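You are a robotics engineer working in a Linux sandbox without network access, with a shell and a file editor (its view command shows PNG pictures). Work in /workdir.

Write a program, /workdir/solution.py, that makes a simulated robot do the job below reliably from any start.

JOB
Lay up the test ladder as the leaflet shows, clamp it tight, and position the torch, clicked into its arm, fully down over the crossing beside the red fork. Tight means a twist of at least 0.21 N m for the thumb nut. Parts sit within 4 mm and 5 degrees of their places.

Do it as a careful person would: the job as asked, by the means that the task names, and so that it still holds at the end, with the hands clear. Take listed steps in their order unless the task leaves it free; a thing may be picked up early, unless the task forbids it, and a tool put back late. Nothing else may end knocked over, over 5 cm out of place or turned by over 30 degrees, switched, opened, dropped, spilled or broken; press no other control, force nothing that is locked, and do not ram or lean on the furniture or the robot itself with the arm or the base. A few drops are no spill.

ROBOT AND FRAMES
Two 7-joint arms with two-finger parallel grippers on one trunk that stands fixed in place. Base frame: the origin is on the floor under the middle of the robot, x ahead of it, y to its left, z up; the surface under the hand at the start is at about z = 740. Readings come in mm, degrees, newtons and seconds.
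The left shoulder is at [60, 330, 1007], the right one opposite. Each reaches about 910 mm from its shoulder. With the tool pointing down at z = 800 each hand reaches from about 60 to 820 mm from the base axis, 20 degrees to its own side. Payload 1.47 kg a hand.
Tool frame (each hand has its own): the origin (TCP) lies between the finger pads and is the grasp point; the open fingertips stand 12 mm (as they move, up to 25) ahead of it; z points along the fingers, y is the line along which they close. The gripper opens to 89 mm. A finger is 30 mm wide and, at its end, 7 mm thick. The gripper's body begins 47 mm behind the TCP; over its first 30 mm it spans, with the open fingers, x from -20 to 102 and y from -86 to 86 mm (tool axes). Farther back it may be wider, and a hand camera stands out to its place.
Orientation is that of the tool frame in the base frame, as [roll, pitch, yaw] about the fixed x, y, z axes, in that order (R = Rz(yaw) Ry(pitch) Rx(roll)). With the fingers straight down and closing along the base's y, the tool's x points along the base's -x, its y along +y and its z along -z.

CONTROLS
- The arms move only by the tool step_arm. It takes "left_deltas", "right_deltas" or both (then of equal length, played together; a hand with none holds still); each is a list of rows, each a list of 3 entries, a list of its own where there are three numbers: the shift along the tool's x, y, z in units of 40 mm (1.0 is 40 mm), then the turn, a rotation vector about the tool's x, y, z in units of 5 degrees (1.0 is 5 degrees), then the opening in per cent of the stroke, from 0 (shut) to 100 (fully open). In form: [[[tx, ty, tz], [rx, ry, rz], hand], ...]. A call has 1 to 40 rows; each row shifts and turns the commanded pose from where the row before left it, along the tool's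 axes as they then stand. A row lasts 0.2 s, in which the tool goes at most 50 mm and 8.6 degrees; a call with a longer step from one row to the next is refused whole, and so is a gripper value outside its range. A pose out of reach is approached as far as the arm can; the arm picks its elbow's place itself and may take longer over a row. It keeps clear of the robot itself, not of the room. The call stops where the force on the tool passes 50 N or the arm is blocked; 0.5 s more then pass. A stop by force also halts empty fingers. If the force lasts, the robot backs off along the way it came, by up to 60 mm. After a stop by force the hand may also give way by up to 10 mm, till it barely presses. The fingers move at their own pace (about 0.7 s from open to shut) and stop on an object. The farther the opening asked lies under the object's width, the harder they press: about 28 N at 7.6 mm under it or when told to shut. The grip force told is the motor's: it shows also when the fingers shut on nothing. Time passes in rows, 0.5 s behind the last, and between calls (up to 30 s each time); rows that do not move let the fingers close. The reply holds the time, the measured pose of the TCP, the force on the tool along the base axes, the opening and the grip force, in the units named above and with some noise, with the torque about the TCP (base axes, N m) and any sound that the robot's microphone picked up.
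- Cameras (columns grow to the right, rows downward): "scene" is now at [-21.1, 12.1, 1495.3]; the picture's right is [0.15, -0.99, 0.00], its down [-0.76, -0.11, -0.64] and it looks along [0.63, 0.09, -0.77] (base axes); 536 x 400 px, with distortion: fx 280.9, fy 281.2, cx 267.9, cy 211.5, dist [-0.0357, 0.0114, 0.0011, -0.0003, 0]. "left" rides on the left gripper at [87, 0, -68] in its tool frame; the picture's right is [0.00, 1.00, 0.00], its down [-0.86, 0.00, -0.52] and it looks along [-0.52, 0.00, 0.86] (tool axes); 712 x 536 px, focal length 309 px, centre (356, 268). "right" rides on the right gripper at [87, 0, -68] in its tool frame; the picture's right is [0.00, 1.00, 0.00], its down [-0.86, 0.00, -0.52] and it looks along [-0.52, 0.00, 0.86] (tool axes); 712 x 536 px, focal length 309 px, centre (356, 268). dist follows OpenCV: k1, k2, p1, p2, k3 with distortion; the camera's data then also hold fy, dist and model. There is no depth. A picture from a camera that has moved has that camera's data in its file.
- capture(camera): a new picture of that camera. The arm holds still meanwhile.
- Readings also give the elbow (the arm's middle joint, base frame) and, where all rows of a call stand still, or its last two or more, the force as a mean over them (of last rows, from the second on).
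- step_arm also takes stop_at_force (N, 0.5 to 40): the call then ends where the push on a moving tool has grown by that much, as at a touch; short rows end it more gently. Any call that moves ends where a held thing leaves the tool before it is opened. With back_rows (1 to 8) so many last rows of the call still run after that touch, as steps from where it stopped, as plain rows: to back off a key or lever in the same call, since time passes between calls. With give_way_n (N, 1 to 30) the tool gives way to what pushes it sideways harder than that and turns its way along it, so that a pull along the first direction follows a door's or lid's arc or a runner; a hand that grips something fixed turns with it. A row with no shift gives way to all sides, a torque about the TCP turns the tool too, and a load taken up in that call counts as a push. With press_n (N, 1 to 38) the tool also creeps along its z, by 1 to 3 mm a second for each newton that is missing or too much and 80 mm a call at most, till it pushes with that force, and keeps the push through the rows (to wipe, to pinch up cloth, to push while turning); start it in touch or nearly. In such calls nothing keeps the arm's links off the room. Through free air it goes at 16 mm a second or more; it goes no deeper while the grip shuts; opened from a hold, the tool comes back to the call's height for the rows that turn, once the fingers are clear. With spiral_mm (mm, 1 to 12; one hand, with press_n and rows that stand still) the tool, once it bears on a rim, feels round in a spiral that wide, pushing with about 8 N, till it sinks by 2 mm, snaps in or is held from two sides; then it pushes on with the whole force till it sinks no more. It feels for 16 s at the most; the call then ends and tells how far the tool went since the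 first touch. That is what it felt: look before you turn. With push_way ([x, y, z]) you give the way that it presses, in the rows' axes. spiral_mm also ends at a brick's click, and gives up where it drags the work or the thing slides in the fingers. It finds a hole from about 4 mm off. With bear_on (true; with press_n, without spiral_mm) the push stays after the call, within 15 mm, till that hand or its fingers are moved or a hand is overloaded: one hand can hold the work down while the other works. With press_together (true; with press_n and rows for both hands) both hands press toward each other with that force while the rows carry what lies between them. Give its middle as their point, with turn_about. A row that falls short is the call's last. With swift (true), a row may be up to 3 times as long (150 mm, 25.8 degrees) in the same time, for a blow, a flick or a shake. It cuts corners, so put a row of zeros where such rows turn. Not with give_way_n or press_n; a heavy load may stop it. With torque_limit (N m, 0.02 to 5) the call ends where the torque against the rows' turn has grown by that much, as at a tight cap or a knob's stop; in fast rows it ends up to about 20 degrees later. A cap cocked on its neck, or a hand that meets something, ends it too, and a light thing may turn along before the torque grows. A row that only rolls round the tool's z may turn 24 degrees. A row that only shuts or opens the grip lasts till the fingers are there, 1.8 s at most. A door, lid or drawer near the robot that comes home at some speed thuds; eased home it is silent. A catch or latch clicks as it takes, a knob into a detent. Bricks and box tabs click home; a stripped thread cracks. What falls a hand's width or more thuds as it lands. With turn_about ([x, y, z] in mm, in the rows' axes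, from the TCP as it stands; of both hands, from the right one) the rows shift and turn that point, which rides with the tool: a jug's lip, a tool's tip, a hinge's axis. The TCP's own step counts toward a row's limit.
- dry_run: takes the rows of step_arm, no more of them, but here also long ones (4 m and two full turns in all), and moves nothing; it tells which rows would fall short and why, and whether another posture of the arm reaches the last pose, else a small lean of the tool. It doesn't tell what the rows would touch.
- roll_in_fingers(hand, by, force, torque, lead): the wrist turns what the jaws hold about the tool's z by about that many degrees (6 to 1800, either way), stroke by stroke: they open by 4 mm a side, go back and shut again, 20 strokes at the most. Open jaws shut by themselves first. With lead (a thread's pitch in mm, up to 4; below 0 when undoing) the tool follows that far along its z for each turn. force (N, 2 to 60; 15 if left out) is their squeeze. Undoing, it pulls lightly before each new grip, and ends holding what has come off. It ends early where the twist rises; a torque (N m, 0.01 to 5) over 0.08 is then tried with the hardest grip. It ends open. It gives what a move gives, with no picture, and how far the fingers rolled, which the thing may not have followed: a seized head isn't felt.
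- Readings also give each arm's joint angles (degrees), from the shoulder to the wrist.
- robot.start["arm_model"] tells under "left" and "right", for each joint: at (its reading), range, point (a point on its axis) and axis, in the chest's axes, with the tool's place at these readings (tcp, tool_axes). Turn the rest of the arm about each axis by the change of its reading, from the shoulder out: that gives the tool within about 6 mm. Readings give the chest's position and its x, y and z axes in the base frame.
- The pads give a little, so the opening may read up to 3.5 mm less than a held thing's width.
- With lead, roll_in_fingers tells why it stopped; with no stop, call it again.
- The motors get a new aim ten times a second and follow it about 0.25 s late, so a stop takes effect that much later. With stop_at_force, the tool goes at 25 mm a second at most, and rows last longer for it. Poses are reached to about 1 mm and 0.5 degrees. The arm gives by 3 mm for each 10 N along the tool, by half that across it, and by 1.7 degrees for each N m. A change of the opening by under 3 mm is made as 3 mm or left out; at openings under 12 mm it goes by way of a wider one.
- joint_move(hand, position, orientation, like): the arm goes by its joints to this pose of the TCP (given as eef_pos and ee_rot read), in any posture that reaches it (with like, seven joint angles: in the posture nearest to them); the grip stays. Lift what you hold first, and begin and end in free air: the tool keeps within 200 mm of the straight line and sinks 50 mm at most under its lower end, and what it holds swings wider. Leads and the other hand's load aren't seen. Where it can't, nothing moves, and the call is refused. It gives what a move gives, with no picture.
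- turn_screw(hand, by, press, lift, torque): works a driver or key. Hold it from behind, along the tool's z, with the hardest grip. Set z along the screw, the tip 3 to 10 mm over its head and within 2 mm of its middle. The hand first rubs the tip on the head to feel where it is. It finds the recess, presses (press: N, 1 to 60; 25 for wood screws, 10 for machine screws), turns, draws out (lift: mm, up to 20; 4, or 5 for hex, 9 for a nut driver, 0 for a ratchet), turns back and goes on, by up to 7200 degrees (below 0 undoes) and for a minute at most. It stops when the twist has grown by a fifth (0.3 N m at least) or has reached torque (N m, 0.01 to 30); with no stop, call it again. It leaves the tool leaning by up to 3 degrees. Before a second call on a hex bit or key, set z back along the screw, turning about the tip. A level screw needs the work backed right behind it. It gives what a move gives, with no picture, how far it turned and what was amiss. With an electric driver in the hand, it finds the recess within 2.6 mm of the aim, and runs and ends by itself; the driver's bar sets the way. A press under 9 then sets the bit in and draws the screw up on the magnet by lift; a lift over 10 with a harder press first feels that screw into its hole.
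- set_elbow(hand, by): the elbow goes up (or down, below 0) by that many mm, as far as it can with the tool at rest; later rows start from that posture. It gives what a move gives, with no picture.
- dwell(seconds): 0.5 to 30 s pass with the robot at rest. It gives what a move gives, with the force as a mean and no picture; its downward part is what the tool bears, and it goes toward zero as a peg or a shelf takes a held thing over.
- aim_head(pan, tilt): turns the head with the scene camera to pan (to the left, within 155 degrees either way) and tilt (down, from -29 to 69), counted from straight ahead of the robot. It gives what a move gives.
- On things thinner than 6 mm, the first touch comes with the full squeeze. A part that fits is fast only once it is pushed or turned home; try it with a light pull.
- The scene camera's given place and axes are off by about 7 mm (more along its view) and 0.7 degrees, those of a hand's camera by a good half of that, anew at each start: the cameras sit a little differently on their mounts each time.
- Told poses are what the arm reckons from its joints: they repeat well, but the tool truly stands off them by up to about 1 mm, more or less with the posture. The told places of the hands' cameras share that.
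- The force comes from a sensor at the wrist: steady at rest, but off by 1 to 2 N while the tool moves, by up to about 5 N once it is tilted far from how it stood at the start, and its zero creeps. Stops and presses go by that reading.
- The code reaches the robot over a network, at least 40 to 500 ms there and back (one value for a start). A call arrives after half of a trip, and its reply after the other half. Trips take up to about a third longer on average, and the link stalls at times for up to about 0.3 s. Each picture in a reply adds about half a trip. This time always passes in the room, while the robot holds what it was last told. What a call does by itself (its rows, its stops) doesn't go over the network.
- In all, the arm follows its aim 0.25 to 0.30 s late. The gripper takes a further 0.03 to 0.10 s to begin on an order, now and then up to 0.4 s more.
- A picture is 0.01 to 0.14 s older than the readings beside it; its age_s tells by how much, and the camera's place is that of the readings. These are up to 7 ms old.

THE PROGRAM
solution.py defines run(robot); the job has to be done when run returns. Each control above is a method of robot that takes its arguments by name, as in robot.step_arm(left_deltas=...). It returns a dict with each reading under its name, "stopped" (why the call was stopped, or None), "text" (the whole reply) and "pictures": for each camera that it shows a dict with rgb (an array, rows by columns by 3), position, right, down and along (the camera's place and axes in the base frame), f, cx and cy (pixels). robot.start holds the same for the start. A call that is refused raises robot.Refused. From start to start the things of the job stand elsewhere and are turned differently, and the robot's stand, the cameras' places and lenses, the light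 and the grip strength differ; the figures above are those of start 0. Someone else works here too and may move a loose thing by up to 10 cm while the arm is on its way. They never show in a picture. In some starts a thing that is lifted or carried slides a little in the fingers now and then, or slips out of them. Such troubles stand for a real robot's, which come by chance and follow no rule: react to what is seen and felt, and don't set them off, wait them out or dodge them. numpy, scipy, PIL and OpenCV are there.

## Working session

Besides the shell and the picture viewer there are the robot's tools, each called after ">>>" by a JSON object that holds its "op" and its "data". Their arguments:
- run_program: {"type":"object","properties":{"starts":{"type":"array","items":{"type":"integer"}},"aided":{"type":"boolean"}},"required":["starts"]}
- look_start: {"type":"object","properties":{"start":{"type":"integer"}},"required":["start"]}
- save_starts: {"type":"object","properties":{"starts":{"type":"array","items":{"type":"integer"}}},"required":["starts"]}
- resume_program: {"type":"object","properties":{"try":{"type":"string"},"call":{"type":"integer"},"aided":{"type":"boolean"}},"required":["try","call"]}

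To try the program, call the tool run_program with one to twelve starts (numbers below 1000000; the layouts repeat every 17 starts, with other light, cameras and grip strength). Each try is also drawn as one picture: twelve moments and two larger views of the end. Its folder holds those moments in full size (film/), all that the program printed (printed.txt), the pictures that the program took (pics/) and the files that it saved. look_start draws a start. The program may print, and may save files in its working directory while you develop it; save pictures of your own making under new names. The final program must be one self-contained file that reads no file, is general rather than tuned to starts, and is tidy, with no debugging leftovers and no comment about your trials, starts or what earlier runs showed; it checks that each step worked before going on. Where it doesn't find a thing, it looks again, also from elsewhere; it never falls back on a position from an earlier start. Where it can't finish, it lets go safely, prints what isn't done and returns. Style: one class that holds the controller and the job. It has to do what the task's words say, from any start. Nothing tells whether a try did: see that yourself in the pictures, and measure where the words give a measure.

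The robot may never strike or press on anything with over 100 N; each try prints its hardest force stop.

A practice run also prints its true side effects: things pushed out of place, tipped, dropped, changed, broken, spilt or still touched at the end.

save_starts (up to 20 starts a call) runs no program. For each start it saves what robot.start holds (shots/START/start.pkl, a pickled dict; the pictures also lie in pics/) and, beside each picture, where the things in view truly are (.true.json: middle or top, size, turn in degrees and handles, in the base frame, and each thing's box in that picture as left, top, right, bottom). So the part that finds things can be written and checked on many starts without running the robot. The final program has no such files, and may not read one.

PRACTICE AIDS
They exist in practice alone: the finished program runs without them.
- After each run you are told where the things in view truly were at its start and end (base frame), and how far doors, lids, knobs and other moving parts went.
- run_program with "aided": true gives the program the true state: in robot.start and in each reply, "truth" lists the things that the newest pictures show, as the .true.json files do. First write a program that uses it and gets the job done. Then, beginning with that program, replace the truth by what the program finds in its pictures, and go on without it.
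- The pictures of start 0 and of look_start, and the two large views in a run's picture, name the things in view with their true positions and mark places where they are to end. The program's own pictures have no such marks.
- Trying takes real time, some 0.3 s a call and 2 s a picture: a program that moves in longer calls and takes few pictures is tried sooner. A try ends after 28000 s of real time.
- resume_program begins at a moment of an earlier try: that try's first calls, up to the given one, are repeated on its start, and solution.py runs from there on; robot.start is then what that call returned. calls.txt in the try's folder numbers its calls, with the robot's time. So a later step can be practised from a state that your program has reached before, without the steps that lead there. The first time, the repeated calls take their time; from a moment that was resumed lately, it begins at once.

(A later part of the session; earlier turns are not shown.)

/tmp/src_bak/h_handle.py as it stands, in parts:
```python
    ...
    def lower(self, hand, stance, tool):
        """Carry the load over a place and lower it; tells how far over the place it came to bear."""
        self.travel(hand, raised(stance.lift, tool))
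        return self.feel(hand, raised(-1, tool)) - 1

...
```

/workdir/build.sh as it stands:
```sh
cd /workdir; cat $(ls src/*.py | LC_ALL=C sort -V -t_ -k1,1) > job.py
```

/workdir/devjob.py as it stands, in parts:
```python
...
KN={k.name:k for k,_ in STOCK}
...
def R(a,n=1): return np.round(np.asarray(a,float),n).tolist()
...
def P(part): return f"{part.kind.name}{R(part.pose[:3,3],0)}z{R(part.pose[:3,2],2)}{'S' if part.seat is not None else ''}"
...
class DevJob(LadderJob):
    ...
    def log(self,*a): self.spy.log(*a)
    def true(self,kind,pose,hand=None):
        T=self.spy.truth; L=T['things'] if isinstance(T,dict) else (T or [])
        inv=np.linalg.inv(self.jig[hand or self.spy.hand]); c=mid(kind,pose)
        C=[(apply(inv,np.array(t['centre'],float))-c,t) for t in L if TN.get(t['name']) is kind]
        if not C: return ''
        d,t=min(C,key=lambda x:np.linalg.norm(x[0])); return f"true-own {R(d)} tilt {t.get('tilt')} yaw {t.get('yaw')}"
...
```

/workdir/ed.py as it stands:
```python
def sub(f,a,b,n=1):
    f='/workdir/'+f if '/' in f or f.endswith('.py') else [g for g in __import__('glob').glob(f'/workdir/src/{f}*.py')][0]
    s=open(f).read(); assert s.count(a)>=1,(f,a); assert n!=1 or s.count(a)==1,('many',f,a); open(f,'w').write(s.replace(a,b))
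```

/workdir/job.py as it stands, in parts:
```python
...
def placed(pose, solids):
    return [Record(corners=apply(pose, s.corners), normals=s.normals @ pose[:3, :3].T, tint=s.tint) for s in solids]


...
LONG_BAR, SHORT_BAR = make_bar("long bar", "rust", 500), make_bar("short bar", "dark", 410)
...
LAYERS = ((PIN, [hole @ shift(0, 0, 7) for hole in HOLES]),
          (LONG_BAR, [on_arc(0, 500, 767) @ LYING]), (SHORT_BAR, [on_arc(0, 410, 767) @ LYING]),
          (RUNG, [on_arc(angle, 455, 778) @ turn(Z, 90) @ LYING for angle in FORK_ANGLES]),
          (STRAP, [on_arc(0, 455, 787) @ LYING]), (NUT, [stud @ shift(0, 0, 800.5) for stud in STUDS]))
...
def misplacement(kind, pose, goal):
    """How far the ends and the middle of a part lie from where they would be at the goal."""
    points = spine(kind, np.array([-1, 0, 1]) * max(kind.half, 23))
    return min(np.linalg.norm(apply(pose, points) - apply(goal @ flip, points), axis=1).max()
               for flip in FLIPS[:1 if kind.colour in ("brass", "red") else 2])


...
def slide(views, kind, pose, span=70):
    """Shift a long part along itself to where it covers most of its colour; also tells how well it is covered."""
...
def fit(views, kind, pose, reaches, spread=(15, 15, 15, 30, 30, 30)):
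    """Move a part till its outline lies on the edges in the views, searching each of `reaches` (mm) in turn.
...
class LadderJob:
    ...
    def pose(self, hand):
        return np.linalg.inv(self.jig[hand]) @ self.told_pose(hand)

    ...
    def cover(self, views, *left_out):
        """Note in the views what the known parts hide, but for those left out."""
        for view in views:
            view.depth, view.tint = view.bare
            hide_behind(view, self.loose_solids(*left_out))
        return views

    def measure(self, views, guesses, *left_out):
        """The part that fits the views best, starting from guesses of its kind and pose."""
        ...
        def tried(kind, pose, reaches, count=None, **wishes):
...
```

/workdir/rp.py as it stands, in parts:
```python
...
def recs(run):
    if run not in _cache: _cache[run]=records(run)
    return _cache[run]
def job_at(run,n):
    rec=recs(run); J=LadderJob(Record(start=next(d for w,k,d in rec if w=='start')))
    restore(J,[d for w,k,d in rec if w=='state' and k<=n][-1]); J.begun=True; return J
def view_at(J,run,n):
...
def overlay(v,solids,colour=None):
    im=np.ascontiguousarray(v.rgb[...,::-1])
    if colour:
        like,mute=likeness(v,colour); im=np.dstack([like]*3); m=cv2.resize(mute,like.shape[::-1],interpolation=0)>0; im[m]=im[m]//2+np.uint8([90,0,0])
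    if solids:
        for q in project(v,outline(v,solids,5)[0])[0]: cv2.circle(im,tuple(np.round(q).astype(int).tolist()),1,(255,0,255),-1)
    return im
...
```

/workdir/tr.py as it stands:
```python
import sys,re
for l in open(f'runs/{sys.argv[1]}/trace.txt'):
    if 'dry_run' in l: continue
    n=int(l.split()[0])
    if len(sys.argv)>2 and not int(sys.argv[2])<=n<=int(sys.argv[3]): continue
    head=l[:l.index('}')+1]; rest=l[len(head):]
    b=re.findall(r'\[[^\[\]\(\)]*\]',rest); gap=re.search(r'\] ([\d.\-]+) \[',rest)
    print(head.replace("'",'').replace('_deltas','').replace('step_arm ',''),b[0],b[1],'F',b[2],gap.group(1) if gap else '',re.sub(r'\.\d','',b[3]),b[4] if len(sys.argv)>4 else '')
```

```bash
cd /workdir && python3 - <<'E'
from ed import sub
sub('f_find', """            part = tried(kind, pose, (4, 3, 2, 1.5))
            part.score *= ramp""", """            part = tried(kind, fit(views, kind, pose, (12, 8, 5), LENGTHWISE)[0], (4, 3, 2, 1.5))
            part.score *= ramp""")
sub('a1', """NEIGHBOURS = """, """LENGTHWISE = (0.1, 0.1, 30, 0.1, 30, 0.1)
NEIGHBOURS = """)
E
sh build.sh; cat > t32.py <<'E'
from rp import *
import job
run='033_start25'
J=job_at(run,212); print([P(p) for p in J.parts if p.kind is LONG_BAR])
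ns=[k for w,k,d in recs(run) if w=='view' and 206<k<=219]; print(ns)
seat=LAYERS[1][1][0]
for group in (ns[:2],ns[2:],ns):
    V=J.cover([view_at(J,run,n) for n in group])
    p,s=fit(V,LONG_BAR,seat,(10,7,4)); print(group,'rough',R(p[:3,3]),R(p[:3,0],2),round(s,2))
    p,s=fit(V,LONG_BAR,p,(5,3,4,3,2,1.5)); print('fine',R(p[:3,3]),R(p[:3,0],2),round(s,2),misplacement(LONG_BAR,p,seat))
    q,s=fit(V,LONG_BAR,seat,(4,2.5,1.5,1.5),(1.5,1.5,1.5,.1,.1,.1)); print('tidy',R(q[:3,3]),round(s,2))
    f=J.measure(V,[(LONG_BAR,seat)]); print(P(f),f.score)
ims=[overlay(v,placed(q,LONG_BAR.solids)) for v in V]
cv2.imwrite('o.png',np.vstack([np.hstack(ims[:2]),np.hstack(ims[2:])]))
E
python3 t32.py
```

```text
[]
[209, 212, 216, 219]
[209, 212] rough [28.6, 6.4, 768.0] [0.95, 0.02, -0.32] 0.83
fine [28.6, 6.4, 768.0] [0.95, 0.02, -0.32] 0.84 17.282465020105153
tidy [28.7, 1.0, 768.2] 0.56
long bar[29.0, 6.0, 768.0]z[0.01, -1.0, -0.03] 0.8389943239941844
[216, 219] rough [28.5, 2.4, 768.2] [0.99, 0.01, -0.17] 0.86
fine [28.4, 2.8, 767.8] [0.98, 0.01, -0.2] 0.86 10.9122783382328
tidy [28.4, -0.3, 767.8] 0.83
long bar[28.0, -0.0, 768.0]z[0.0, -1.0, -0.0]S 0.9268900242991672
[209, 212, 216, 219] rough [28.4, 5.8, 768.3] [0.95, 0.02, -0.32] 0.85
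fine [28.4, 5.7, 768.3] [0.95, 0.02, -0.32] 0.85 17.681318931005954
tidy [28.6, 0.2, 768.4] 0.68
long bar[28.0, 6.0, 768.0]z[0.01, -1.0, -0.03] 0.848463652654532
```

View /workdir/o.png

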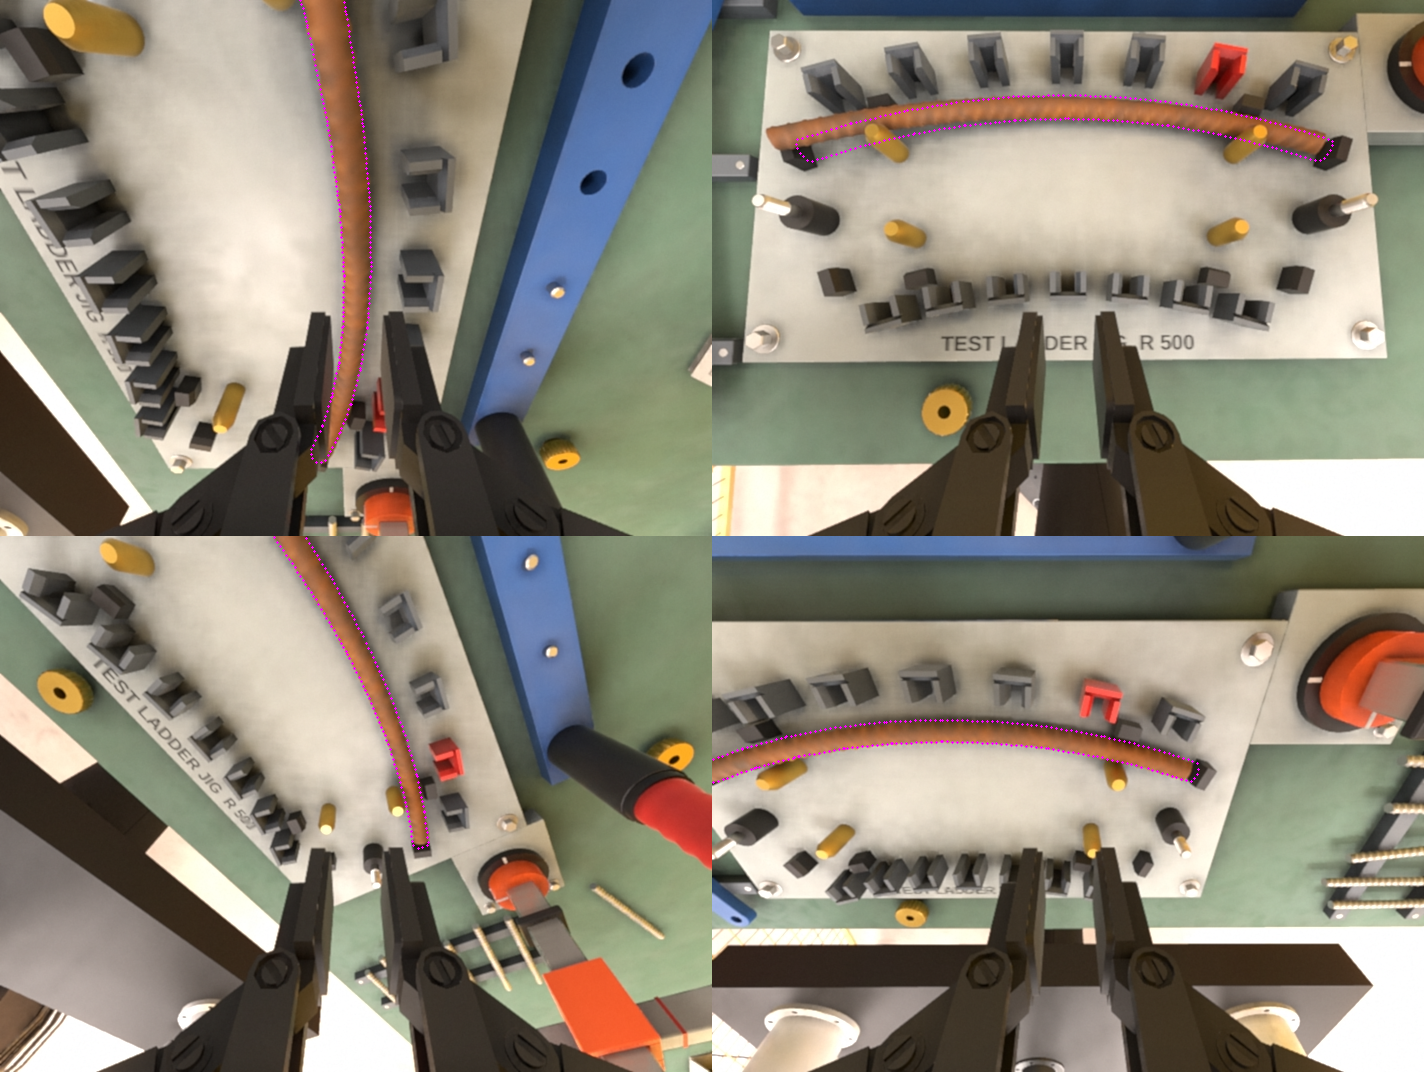

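```bash
cd /workdir && cat > t33.py <<'E'
from rp import *
import re,sys,job,types
for run in sys.argv[1:]:
    L=open(f'runs/{run}/log.txt').read().splitlines(); cache={}; cnt=0
    for i,l in enumerate(L):
        m=re.match(r'\[(\d+) .*?\] (?:confirm|NOT CONFIRMED) (long bar|short bar|strap|rung)\[([^\]]*)\]z\[[^\]]*\]S sc .* (\[[\d, ]+\]) true.*tilt (\S+)',l)
        if not m: continue
        n=int(m[1]); kind=KN[m[2]]; c=np.array(eval(m[3])); ns=eval(m[4])
        J=job_at(run,n); seat=min((s for k,ss in LAYERS if k is kind for s in ss),key=lambda s:np.linalg.norm(s[:3,3]-c))
        J.parts=[p for p in J.parts if not(p.kind is kind and np.linalg.norm(p.pose[:3,3]-c)<12)]
        if len(cache)>4: cache={}
        V=J.cover([cache.setdefault(k,None) or cache.__setitem__(k,view_at(J,run,k)) or cache[k] for k in ns])
        p=fit(V,kind,seat,(10,7,4))[0]; p=fit(V,kind,p,(5,3))[0]; p,_=slide(V,kind,p); p,s=fit(V,kind,fit(V,kind,p,(12,8,5),LENGTHWISE)[0],(4,3,2,1.5))
        q,t=fit(V,kind,seat,(4,2.5,1.5,1.5),(1.5,1.5,1.5,.1,.1,.1)); d=misplacement(kind,p,seat); cnt+=1
        if d>4: print(run,n,kind.name,len(ns),'views; free off',round(d,1),'free',round(s,2),'tidy',round(t,2),'diff',round(s-t,2),'off',round(misplacement(kind,q,seat),1),'tilt',m[5],flush=True)
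    print(run,cnt)
E
(python3 t33.py $(ls runs | grep "^033_") > /tmp/a.txt 2>&1 &  python3 t33.py $(ls runs | grep "^032_") > /tmp/b.txt 2>&1; wait); cat /tmp/a.txt /tmp/b.txt
```

```text
033_start18 213 short bar 2 views; free off 10.4 free 0.75 tidy 0.74 diff 0.01 off 1.7 tilt 0
033_start18 350 rung 2 views; free off 4.6 free 0.79 tidy 0.77 diff 0.02 off 0.8 tilt 0
033_start18 385 rung 4 views; free off 4.1 free 0.73 tidy 0.72 diff 0.01 off 1.1 tilt 0
033_start18 424 rung 4 views; free off 11.3 free 0.65 tidy 0.61 diff 0.04 off 0.8 tilt 0
033_start18 27
033_start23 333 short bar 2 views; free off 12.5 free 0.77 tidy 0.77 diff 0.0 off 1.0 tilt 0
033_start23 355 rung 2 views; free off 9.0 free 0.73 tidy 0.71 diff 0.02 off 0.4 tilt 90
033_start23 539 rung 4 views; free off 4.4 free 0.68 tidy 0.66 diff 0.02 off 3.0 tilt 45
033_start23 27
033_start25 212 long bar 2 views; free off 17.3 free 0.84 tidy 0.56 diff 0.28 off 1.6 tilt 19
033_start25 240 short bar 2 views; free off 12.8 free 0.77 tidy 0.77 diff -0.0 off 1.0 tilt 0
033_start25 268 rung 2 views; free off 18.6 free 0.81 tidy 0.5 diff 0.31 off 4.5 tilt 10
033_start25 299 rung 2 views; free off 12.6 free 0.76 tidy 0.63 diff 0.14 off 4.1 tilt 7
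033_start25 328 rung 2 views; free off 7.5 free 0.82 tidy 0.73 diff 0.1 off 2.9 tilt 5
033_start25 355 rung 2 views; free off 7.5 free 0.84 tidy 0.76 diff 0.08 off 3.6 tilt 5
033_start25 400 rung 2 views; free off 4.6 free 0.8 tidy 0.77 diff 0.03 off 2.5 tilt 46
033_start25 435 long bar 4 views; free off 18.0 free 0.86 tidy 0.66 diff 0.2 off 0.7 tilt 19
033_start25 435 rung 4 views; free off 15.5 free 0.81 tidy 0.64 diff 0.17 off 3.3 tilt 10
033_start25 435 rung 4 views; free off 15.8 free 0.81 tidy 0.74 diff 0.07 off 3.4 tilt 7
033_start25 435 rung 4 views; free off 7.1 free 0.78 tidy 0.75 diff 0.03 off 2.6 tilt 5
033_start25 448 rung 2 views; free off 9.8 free 0.8 tidy 0.59 diff 0.21 off 2.3 tilt 7
033_start25 468 rung 2 views; free off 13.8 free 0.78 tidy 0.76 diff 0.02 off 1.5 tilt 5
033_start25 488 rung 2 views; free off 17.3 free 0.73 tidy 0.18 diff 0.54 off 0.9 tilt 10
033_start25 521 rung 2 views; free off 5.2 free 0.77 tidy 0.77 diff -0.0 off 0.9 tilt 46
033_start25 542 rung 2 views; free off 4.7 free 0.76 tidy 0.76 diff 0.0 off 2.1 tilt 1
033_start25 588 rung 2 views; free off 5.0 free 0.82 tidy 0.79 diff 0.03 off 1.8 tilt 2
033_start25 24
033_start28 236 long bar 2 views; free off 4.3 free 0.85 tidy 0.85 diff 0.0 off 1.3 tilt 0
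033_start28 257 short bar 2 views; free off 12.8 free 0.78 tidy 0.78 diff 0.0 off 1.0 tilt 0
033_start28 321 rung 2 views; free off 11.0 free 0.79 tidy 0.79 diff 0.01 off 0.7 tilt 45
033_start28 420 rung 4 views; free off 5.9 free 0.73 tidy 0.72 diff 0.01 off 1.0 tilt 0
033_start28 420 rung 4 views; free off 16.7 free 0.76 tidy 0.74 diff 0.02 off 1.1 tilt 0
033_start28 457 rung 4 views; free off 11.3 free 0.61 tidy 0.61 diff -0.01 off 1.6 tilt 0
033_start28 27
033_start30 227 short bar 2 views; free off 15.3 free 0.68 tidy 0.67 diff 0.02 off 1.3 tilt 0
033_start30 443 rung 4 views; free off 4.7 free 0.68 tidy 0.66 diff 0.02 off 0.6 tilt 0
033_start30 632 rung 4 views; free off 4.2 free 0.63 tidy 0.64 diff -0.01 off 0.8 tilt 0
033_start30 54
033_start31 0
033_start32 296 short bar 2 views; free off 65.2 free 0.65 tidy 0.75 diff -0.1 off 1.0 tilt 0
033_start32 478 rung 4 views; free off 14.5 free 0.75 tidy 0.72 diff 0.03 off 1.6 tilt 0
033_start32 478 rung 4 views; free off 19.3 free 0.72 tidy 0.74 diff -0.02 off 1.5 tilt 0
033_start32 478 rung 4 views; free off 11.0 free 0.73 tidy 0.7 diff 0.03 off 1.4 tilt 0
033_start32 512 rung 4 views; free off 6.4 free 0.75 tidy 0.69 diff 0.06 off 1.2 tilt 0
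033_start32 27
033_start36 240 short bar 2 views; free off 12.9 free 0.78 tidy 0.78 diff 0.01 off 1.1 tilt 0
033_start36 262 rung 2 views; free off 25.3 free 0.76 tidy 0.74 diff 0.02 off 0.5 tilt 45
033_start36 303 rung 2 views; free off 6.2 free 0.75 tidy 0.73 diff 0.01 off 1.0 tilt 0
033_start36 27
033_start37 295 short bar 2 views; free off 9.8 free 0.67 tidy 0.69 diff -0.02 off 1.2 tilt 0
033_start37 499 long bar 4 views; free off 5.4 free 0.89 tidy 0.86 diff 0.02 off 2.3 tilt 0
033_start37 27
033_start41 279 short bar 2 views; free off 13.1 free 0.72 tidy 0.7 diff 0.02 off 1.1 tilt 0
033_start41 439 long bar 4 views; free off 4.7 free 0.84 tidy 0.81 diff 0.03 off 1.3 tilt 0
033_start41 27
033_start43 260 short bar 2 views; free off 45.0 free 0.58 tidy 0.68 diff -0.1 off 0.5 tilt 0
033_start43 436 long bar 4 views; free off 6.4 free 0.88 tidy 0.88 diff 0.0 off 1.2 tilt 0
033_start43 460 strap 2 views; free off 5.3 free 0.83 tidy 0.79 diff 0.04 off 1.7 tilt 0
033_start43 472 strap 4 views; free off 4.2 free 0.87 tidy 0.86 diff 0.0 off 2.4 tilt 0
033_start43 27
033_start50 248 short bar 2 views; free off 10.2 free 0.63 tidy 0.74 diff -0.11 off 1.4 tilt 0
033_start50 292 rung 2 views; free off 4.6 free 0.8 tidy 0.8 diff -0.01 off 1.1 tilt 0
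033_start50 27
032_start17 380 short bar 2 views; free off 26.6 free 0.68 tidy 0.77 diff -0.09 off 0.7 tilt 0
032_start17 402 rung 2 views; free off 21.3 free 0.72 tidy 0.71 diff 0.01 off 0.5 tilt 45
032_start17 426 rung 2 views; free off 5.3 free 0.8 tidy 0.8 diff -0.0 off 1.4 tilt 0
032_start17 615 rung 4 views; free off 40.1 free 0.56 tidy 0.62 diff -0.07 off 1.2 tilt 45
032_start17 615 rung 4 views; free off 5.9 free 0.67 tidy 0.7 diff -0.02 off 0.7 tilt 0
032_start17 615 rung 4 views; free off 23.9 free 0.59 tidy 0.61 diff -0.01 off 1.3 tilt 0
032_start17 615 rung 4 views; free off 6.5 free 0.74 tidy 0.73 diff 0.02 off 0.9 tilt 0
032_start17 27
032_start19 240 short bar 2 views; free off 12.4 free 0.78 tidy 0.79 diff -0.01 off 1.9 tilt 0
032_start19 263 rung 2 views; free off 26.2 free 0.77 tidy 0.74 diff 0.03 off 0.2 tilt 45
032_start19 286 rung 2 views; free off 4.5 free 0.78 tidy 0.76 diff 0.02 off 1.3 tilt 15
032_start19 308 rung 2 views; free off 4.4 free 0.75 tidy 0.75 diff 0.01 off 1.6 tilt 0
032_start19 440 long bar 4 views; free off 4.0 free 0.87 tidy 0.87 diff -0.01 off 1.0 tilt 0
032_start19 27
032_start20 381 short bar 2 views; free off 9.7 free 0.67 tidy 0.69 diff -0.01 off 0.9 tilt 0
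032_start20 425 rung 2 views; free off 6.1 free 0.72 tidy 0.72 diff -0.0 off 1.0 tilt 0
032_start20 586 rung 4 views; free off 10.3 free 0.68 tidy 0.66 diff 0.01 off 0.6 tilt 0
032_start20 586 rung 4 views; free off 9.0 free 0.66 tidy 0.65 diff 0.01 off 1.4 tilt 0
032_start20 27
032_start21 270 short bar 2 views; free off 64.9 free 0.59 tidy 0.76 diff -0.17 off 0.7 tilt 0
032_start21 445 rung 4 views; free off 6.4 free 0.68 tidy 0.69 diff -0.01 off 2.4 tilt 45
032_start21 445 rung 4 views; free off 5.4 free 0.76 tidy 0.76 diff -0.0 off 2.1 tilt 0
032_start21 27
032_start22 256 short bar 2 views; free off 12.8 free 0.75 tidy 0.74 diff 0.01 off 1.0 tilt 0
032_start22 278 rung 2 views; free off 4.4 free 0.79 tidy 0.79 diff 0.0 off 0.9 tilt 45
032_start22 431 rung 4 views; free off 8.7 free 0.77 tidy 0.77 diff 0.0 off 0.5 tilt 0
032_start22 465 rung 4 views; free off 4.3 free 0.59 tidy 0.57 diff 0.03 off 1.7 tilt 0
032_start22 27
032_start24 773 long bar 2 views; free off 4.3 free 0.84 tidy 0.83 diff 0.01 off 2.0 tilt 0
032_start24 796 short bar 2 views; free off 12.5 free 0.75 tidy 0.75 diff -0.01 off 1.2 tilt 0
032_start24 970 long bar 4 views; free off 4.9 free 0.86 tidy 0.83 diff 0.04 off 1.4 tilt 0
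032_start24 1003 rung 4 views; free off 4.3 free 0.66 tidy 0.64 diff 0.02 off 0.6 tilt 0
032_start24 27
032_start26 343 short bar 2 views; free off 27.6 free 0.29 tidy 0.69 diff -0.39 off 0.7 tilt 0
032_start26 608 rung 4 views; free off 9.8 free 0.71 tidy 0.72 diff -0.01 off 0.8 tilt 0
032_start26 665 rung 4 views; free off 4.5 free 0.73 tidy 0.69 diff 0.04 off 1.9 tilt 0
032_start26 665 rung 4 views; free off 4.3 free 0.71 tidy 0.67 diff 0.04 off 0.3 tilt 0
032_start26 44
032_start27 270 short bar 2 views; free off 14.2 free 0.77 tidy 0.77 diff 0.0 off 2.5 tilt 0
032_start27 474 rung 4 views; free off 4.2 free 0.68 tidy 0.62 diff 0.06 off 2.1 tilt 0
032_start27 474 rung 4 views; free off 8.4 free 0.61 tidy 0.62 diff -0.01 off 1.4 tilt 0
032_start27 474 rung 4 views; free off 6.8 free 0.74 tidy 0.72 diff 0.02 off 0.7 tilt 0
032_start27 532 strap 4 views; free off 8.9 free 0.9 tidy 0.86 diff 0.04 off 3.3 tilt 0
032_start27 36
032_start29 263 short bar 2 views; free off 12.5 free 0.76 tidy 0.76 diff 0.0 off 1.1 tilt 0
032_start29 435 rung 4 views; free off 19.1 free 0.8 tidy 0.78 diff 0.03 off 1.2 tilt 0
032_start29 435 rung 4 views; free off 4.4 free 0.79 tidy 0.78 diff 0.01 off 0.9 tilt 0
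032_start29 498 rung 4 views; free off 5.9 free 0.78 tidy 0.76 diff 0.02 off 1.8 tilt 0
032_start29 498 rung 4 views; free off 4.2 free 0.74 tidy 0.72 diff 0.03 off 1.5 tilt 180
032_start29 540 rung 4 views; free off 7.8 free 0.74 tidy 0.71 diff 0.03 off 1.7 tilt 0
032_start29 575 rung 4 views; free off 6.1 free 0.77 tidy 0.77 diff 0.0 off 1.6 tilt 0
032_start29 575 rung 4 views; free off 4.7 free 0.71 tidy 0.72 diff -0.01 off 1.5 tilt 0
032_start29 575 strap 4 views; free off 4.5 free 0.79 tidy 0.76 diff 0.03 off 0.9 tilt 0
032_start29 43
032_start33 240 long bar 2 views; free off 5.4 free 0.88 tidy 0.85 diff 0.03 off 1.4 tilt 0
032_start33 264 short bar 2 views; free off 11.6 free 0.63 tidy 0.68 diff -0.05 off 1.8 tilt 0
032_start33 310 rung 2 views; free off 5.1 free 0.75 tidy 0.76 diff -0.0 off 0.5 tilt 0
032_start33 431 rung 4 views; free off 4.9 free 0.83 tidy 0.78 diff 0.04 off 0.8 tilt 0
032_start33 27
```

```bash
cd /workdir && python3 - <<'E'
import glob,re
for f in sorted(glob.glob('runs/03[23]_*/log.txt')):
    L=open(f).read().splitlines(); took=None
    for i,l in enumerate(L):
        if '] took' in l: took=l
        if 'felt short' in l and took and 'ASIDE' not in took and 'torch' not in took:
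            nxt=[x for x in L[i+1:] if 'confirm' in x.lower() or 'SETBACK' in x][0]
            eased=[re.sub(r'\[.*?\] ','',x) for x in L[i+1:L.index(nxt,i)] if 'EASED' in x]
            print(f[5:16],l.split()[0],re.search(r'took (\D+)\[',took)[1],re.search(r' d-?\d',took)[0],re.search(r'short (\S+)',l)[1],eased,'OK' if '] confirm' in nxt else nxt[20:60]); took=None
        if 'confirm' in l: took=None
E
```

```text
032_start17 [242 long bar  d0 3.9 [] ETBACK the left hand fell short of its g
032_start17 [286 long bar  d0 4.5 [] ETBACK the left hand fell short of its g
032_start17 [351 long bar  d0 14.1 ['EASED 0.2726339514171059'] OK
032_start17 [593 strap  d0 5.4 ['EASED 0.271845346941177'] OK
032_start17 [633 nut  d0 5.1 ['EASED -1.1535624608948183'] OK
032_start17 [657 nut  d0 8.6 ['EASED 1.0978379854914238'] OK
032_start19 [211 long bar  d0 7.8 ['EASED 0.5735626907949154'] OK
032_start20 [235 pin  d0 14.6 ['EASED -0.15758895497992853'] OK
032_start20 [308 long bar  d0 14.7 ['EASED -0.6881125396174639'] OK
032_start20 [508 rung  d0 2.8 [] OK
032_start20 [565 strap  d0 15.8 ['EASED 2.3763616467781503'] OK
032_start21 [193 pin  d0 3.0 [] OK
032_start21 [217 pin  d4 11.2 ['EASED -0.48457863497321796'] OK
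032_start21 [262 short bar  d0 14.6 ['EASED 0.6704898383258069'] OK
032_start21 [461 strap  d0 8.0 [] ETBACK the left hand fell short of its g
032_start21 [563 nut  d0 2.6 [] OK
032_start22 [201 pin  d0 15.4 ['EASED -0.1367718659798811'] OK
032_start22 [224 long bar  d0 10.0 ['EASED 1.2617781973626734'] OK
032_start24 [148 pin  d0 2.8 [] OK
032_start26 [128 pin  d0 15.5 ['EASED 0.11057025605862236'] OK
032_start26 [151 pin  d0 17.1 ['EASED -0.02509445266991861'] OK
032_start26 [313 long bar  d0 6.3 ['EASED 0.03435031038293346'] OK
032_start26 [528 strap  d0 5.0 [] ETBACK the left hand fell short of its g
032_start26 [588 strap  d0 3.7 ['EASED 2.393524645137404'] OK
032_start26 [625 nut  d0 5.7 ['EASED -1.4537892537368862'] OK
032_start27 [168 pin  d0 15.5 ['EASED -0.3241118366496494'] OK
032_start27 [216 pin  d0 17.2 ['EASED 0.14274021348921906'] OK
032_start29 [153 pin  d0 15.7 ['EASED 0.14546926827006246'] OK
032_start29 [219 long bar  d0 8.1 ['EASED 1.1985213969123834'] OK
032_start29 [453 strap  d0 10.7 [] ETBACK the left hand fell short of its g
032_start33 [480 nut  d0 7.8 ['EASED 1.3106068715721904'] OK
033_start18 [123 pin  d0 2.7 [] OK
033_start18 [341 rung  d0 8.6 ['EASED 7.6 -> -0.2'] OK
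033_start23 [248 pin  d7 9.4 ['EASED 8.4 -> 5.1'] ETBACK a pin would not go into its seat 
033_start23 [348 rung  d0 3.7 [] OK
033_start25 [206 long bar  d0 8.5 [] OT CONFIRMED long bar[29.0, 0.0, 767.0]z
033_start25 [259 rung  d0 13.8 ['EASED 12.7 -> 5.5'] OT CONFIRMED rung[-35.0, 129.0, 778.0]z[
033_start25 [293 rung  d0 5.7 [] OT CONFIRMED rung[-25.0, 87.0, 778.0]z[0
033_start25 [322 rung  d0 3.4 [] OT CONFIRMED rung[-35.0, -129.0, 778.0]z
033_start25 [349 rung  d0 6.0 [] OK
033_start25 [370 rung  d0 3.1 [] OK
033_start25 [394 rung  d0 2.7 [] OK
033_start30 [143 pin  d0 15.4 ['EASED 14.4 -> 0.2'] OK
033_start30 [265 rung  d0 2.8 [] OK
033_start30 [923 nut  d0 6.6 ['EASED 5.5 -> -0.5'] OK
033_start31 [124 pin  d4 11.7 ['EASED 10.7 -> -0.2'] OK
033_start32 [209 pin  d0 15.9 ['EASED 14.9 -> 0.3'] OK
033_start32 [311 rung  d0 2.8 [] OK
033_start36 [127 pin  d0 9.2 ['EASED 8.2 -> 6.6'] OK
033_start36 [421 strap  d0 17.3 ['EASED 16.3 -> 6.0'] OK
033_start37 [181 pin  d7 9.7 ['EASED 8.7 -> 6.2'] ETBACK a pin would not go into its seat 
033_start37 [567 nut  d0 6.8 ['EASED 5.8 -> -0.0'] OK
033_start43 [452 strap  d0 12.5 ['EASED 11.4 -> -0.1'] OK
033_start50 [213 long bar  d3 8.4 ['EASED 7.4 -> 1.0'] OK
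```

```bash
cd /workdir && python3 - <<'E'
import glob,re
for f in sorted(glob.glob('runs/03[23]_*/log.txt')):
    L=open(f).read().splitlines(); o=[]
    for i,l in enumerate(L):
        if 'TIGHTEN' in l:
            nxt=[x for x in L[i+1:] if 'confirm' in x.lower() or 'SETBACK' in x][0]
            z0=re.search(r'nut\[.*?, .*?, (.*?)\]',l)[1]; m=re.search(r'nut\[.*?, .*?, (.*?)\].* sc (\S+) moved (\S+) .*true-own \[.*?, .*?, (.*?)\]',nxt)
            o.append((z0,'NOT' if 'NOT' in nxt else '',*(m.groups() if m else [nxt[:80]])))
    print(f[5:16],*o)
E
grep -n "roll_in" runs/033_start18/trace.txt | cut -c1-400; python3 tr.py 033_start18 466 476 | cut -c1-200
```

```text
032_start17 ('809.0', '', '801.0', '0.91', '1.6', '-0.0') ('809.0', '', '802.0', '0.85', '2.7', '-2.8')
032_start19 ('809.0', '', '801.0', '0.91', '1.0', '-0.2') ('809.0', '', '802.0', '0.79', '0.7', '-2.5')
032_start20 ('809.0', '', '801.0', '0.90', '1.6', '-1.8') ('809.0', '', '802.0', '0.72', '1.1', '-1.6')
032_start21 ('808.0', '', '800.0', '0.92', '0.5', '-0.1') ('809.0', '', '801.0', '0.91', '2.0', '-2.2')
032_start22 ('809.0', '', '801.0', '0.89', '0.5', '-1.0') ('808.0', '', '801.0', '0.87', '0.3', '-1.7')
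032_start24 ('809.0', '', '801.0', '0.81', '0.6', '-0.6') ('808.0', '', '801.0', '0.88', '2.0', '-1.8')
032_start26 ('808.0', '', '801.0', '0.89', '0.4', '-1.1') ('809.0', '', '802.0', '0.80', '2.6', '-1.8')
032_start27 ('809.0', '', '800.0', '0.81', '0.7', '-1.8') ('808.0', '', '800.0', '0.83', '2.7', '-1.7')
032_start29 ('809.0', '', '801.0', '0.91', '1.1', '-0.5') ('808.0', '', '801.0', '0.93', '0.3', '-1.7')
032_start33 ('808.0', '', '801.0', '0.89', '1.3', '-0.7') ('809.0', '', '802.0', '0.87', '0.7', '-2.5')
033_start18 ('808.0', 'NOT', '803.0', '0.88', '7.5', '-3.0') ('808.0', '', '803.0', '0.82', '3.4', '-3.8')
033_start23 ('809.0', '', '800.0', '0.81', '0.4', '-0.0') ('808.0', '', '800.0', '0.83', '0.9', '-1.0')
033_start25
033_start28 ('808.0', 'NOT', '803.0', '0.78', '8.1', '-1.1') ('809.0', '', '802.0', '0.88', '0.4', '-2.0')
033_start30 ('807.0', '', '801.0', '0.83', '1.0', '-0.5') ('807.0', '', '800.0', '0.90', '0.3', '-1.3')
033_start31
033_start32 ('808.0', '', '801.0', '0.78', '1.3', '-1.4') ('808.0', '', '800.0', '0.91', '1.1', '-1.1')
033_start36 ('808.0', '', '800.0', '0.78', '0.4', '-0.5') ('809.0', '', '801.0', '0.82', '0.4', '-0.3')
033_start37 ('808.0', '', '801.0', '0.76', '2.3', '-1.5') ('809.0', '', '801.0', '0.67', '1.0', '-1.5')
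033_start41 ('808.0', '', '800.0', '0.82', '1.7', '0.2') ('809.0', '', '801.0', '0.86', '0.8', '-1.9')
033_start43 ('809.0', '', '802.0', '0.82', '1.4', '-1.4') ('808.0', '', '801.0', '0.80', '0.9', '-0.8')
033_start50 ('809.0', '', '801.0', '0.80', '1.1', '-1.1') ('808.0', '', '801.0', '0.85', '2.3', '-1.7')
374:471 t=881.3 roll_in_fingers {'hand': 'right', 'by': 1800, 'lead': 1.25, 'torque': 0.3} [347.4, -383.2, 828.1] [-180.0, 0.0, 144.3] [0.6, 0.1, 0.4] 43.3 [-62.8, -34.0, 57.7, 160.6, 40.2, 47.0, 175.5] [35.0, -184.9, 1265.9] [('fingers rolled', 1160.0), ('strokes', 7)]
375:472 t=941.2 roll_in_fingers {'hand': 'right', 'by': 1800, 'lead': 1.25, 'torque': 0.3} [346.7, -383.2, 825.5] [179.3, -0.5, 144.2] [0.3, 0.2, 0.7] 42.4 [-62.8, -32.8, 57.2, 160.7, 40.3, 46.5, 175.1] [38.1, -190.1, 1268.9] [('fingers rolled', 900.0), ('strokes', 6)]
376:473 t=966.6 roll_in_fingers {'hand': 'right', 'by': 1800, 'lead': 1.25, 'torque': 0.3} [347.8, -383.5, 825.1] [179.6, 0.3, -117.6] [0.4, 0.2, 0.7] 42.4 [-40.4, -22.6, 32.9, 162.3, 19.9, 39.1, 92.2] [24.1, -262.0, 1294.0] [('stopped', 'the twist at the wrist rose to the torque asked for'), ('fingers rolled', 129.0), ('strokes', 3)]
391:492 t=1053.0 roll_in_fingers {'hand': 'right', 'by': 1800, 'lead': 1.25, 'torque': 0.3} [347.8, -57.3, 827.2] [180.0, 0.1, -105.1] [0.4, 0.4, 0.3] 43.3 [16.4, -0.2, 27.0, 143.0, 0.2, 37.1, 148.4] [96.9, -294.1, 1300.0] [('fingers rolled', 990.0), ('strokes', 7)]
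392:493 t=1113.5 roll_in_fingers {'hand': 'right', 'by': 1800, 'lead': 1.25, 'torque': 0.3} [348.1, -57.6, 823.3] [179.7, 0.0, -105.5] [0.6, 0.3, 0.4] 42.0 [21.4, 0.5, 21.9, 143.1, 0.1, 36.6, 148.7] [101.0, -293.0, 1300.0] [('fingers rolled', 900.0), ('strokes', 6)]
393:494 t=1158.0 roll_in_fingers {'hand': 'right', 'by': 1800, 'lead': 1.25, 'torque': 0.3} [347.8, -57.8, 822.1] [-179.5, 0.4, 59.5] [0.6, 0.1, 0.4] 42.4 [20.4, 0.9, 22.8, 142.8, 0.0, 37.0, -16.3] [102.0, -292.1, 1299.1] [('stopped', 'the twist at the wrist rose to the torque asked for'), ('fingers rolled', 296.0), ('strokes', 5)]
468 t=812.3 {right: 17} [347.5, -382.7, 878.5] [-180.0, 0.0, 44.9] F [0.4, 0.2, 0.5] 42.4 [7, -30, -18, 158, -11, 50, -45] 
469 t=815.5 {right: 12, stop_at_force: 4.5} [347.3, -382.4, 831.6] [-180.0, 0.1, 44.8] F [0.2, 0.0, 0.2] 42.4 [7, -22, -20, 162, -12, 39, -46] 
470 t=816.9 {right: 2} [348.1, -382.9, 831.8] [179.9, 0.0, 44.8] F [2.5, -0.8, 0.3] 28.8 [7, -22, -20, 162, -12, 39, -46] 
471 t=881.3 roll_in_fingers {hand: right, by: 1800, lead: 1.25, torque: 0.3} [347.4, -383.2, 828.1] [-180.0, 0.0, 144.3] F [0.6, 0.1, 0.4] 43.3 [-62, -34, 57, 160, 40, 47, 175] 
472 t=941.2 roll_in_fingers {hand: right, by: 1800, lead: 1.25, torque: 0.3} [346.7, -383.2, 825.5] [179.3, -0.5, 144.2] F [0.3, 0.2, 0.7] 42.4 [-62, -32, 57, 160, 40, 46, 175] 
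473 t=966.6 roll_in_fingers {hand: right, by: 1800, lead: 1.25, torque: 0.3} [347.8, -383.5, 825.1] [179.6, 0.3, -117.6] F [0.4, 0.2, 0.7] 42.4 [-40, -22, 32, 162, 19, 39, 92] 
474 t=967.8 {right: 2} [347.8, -383.5, 825.1] [179.6, 0.3, -117.6] F [0.3, 0.0, 0.7] 42.4 [-40, -22, 32, 162, 19, 39, 92] 
475 t=970.9 {right: 12, stop_at_force: 10} [348.2, -383.9, 871.4] [179.6, 0.3, -117.6] F [0.2, -0.1, 0.4] 42.4 [-39, -30, 29, 158, 19, 50, 91] 
```

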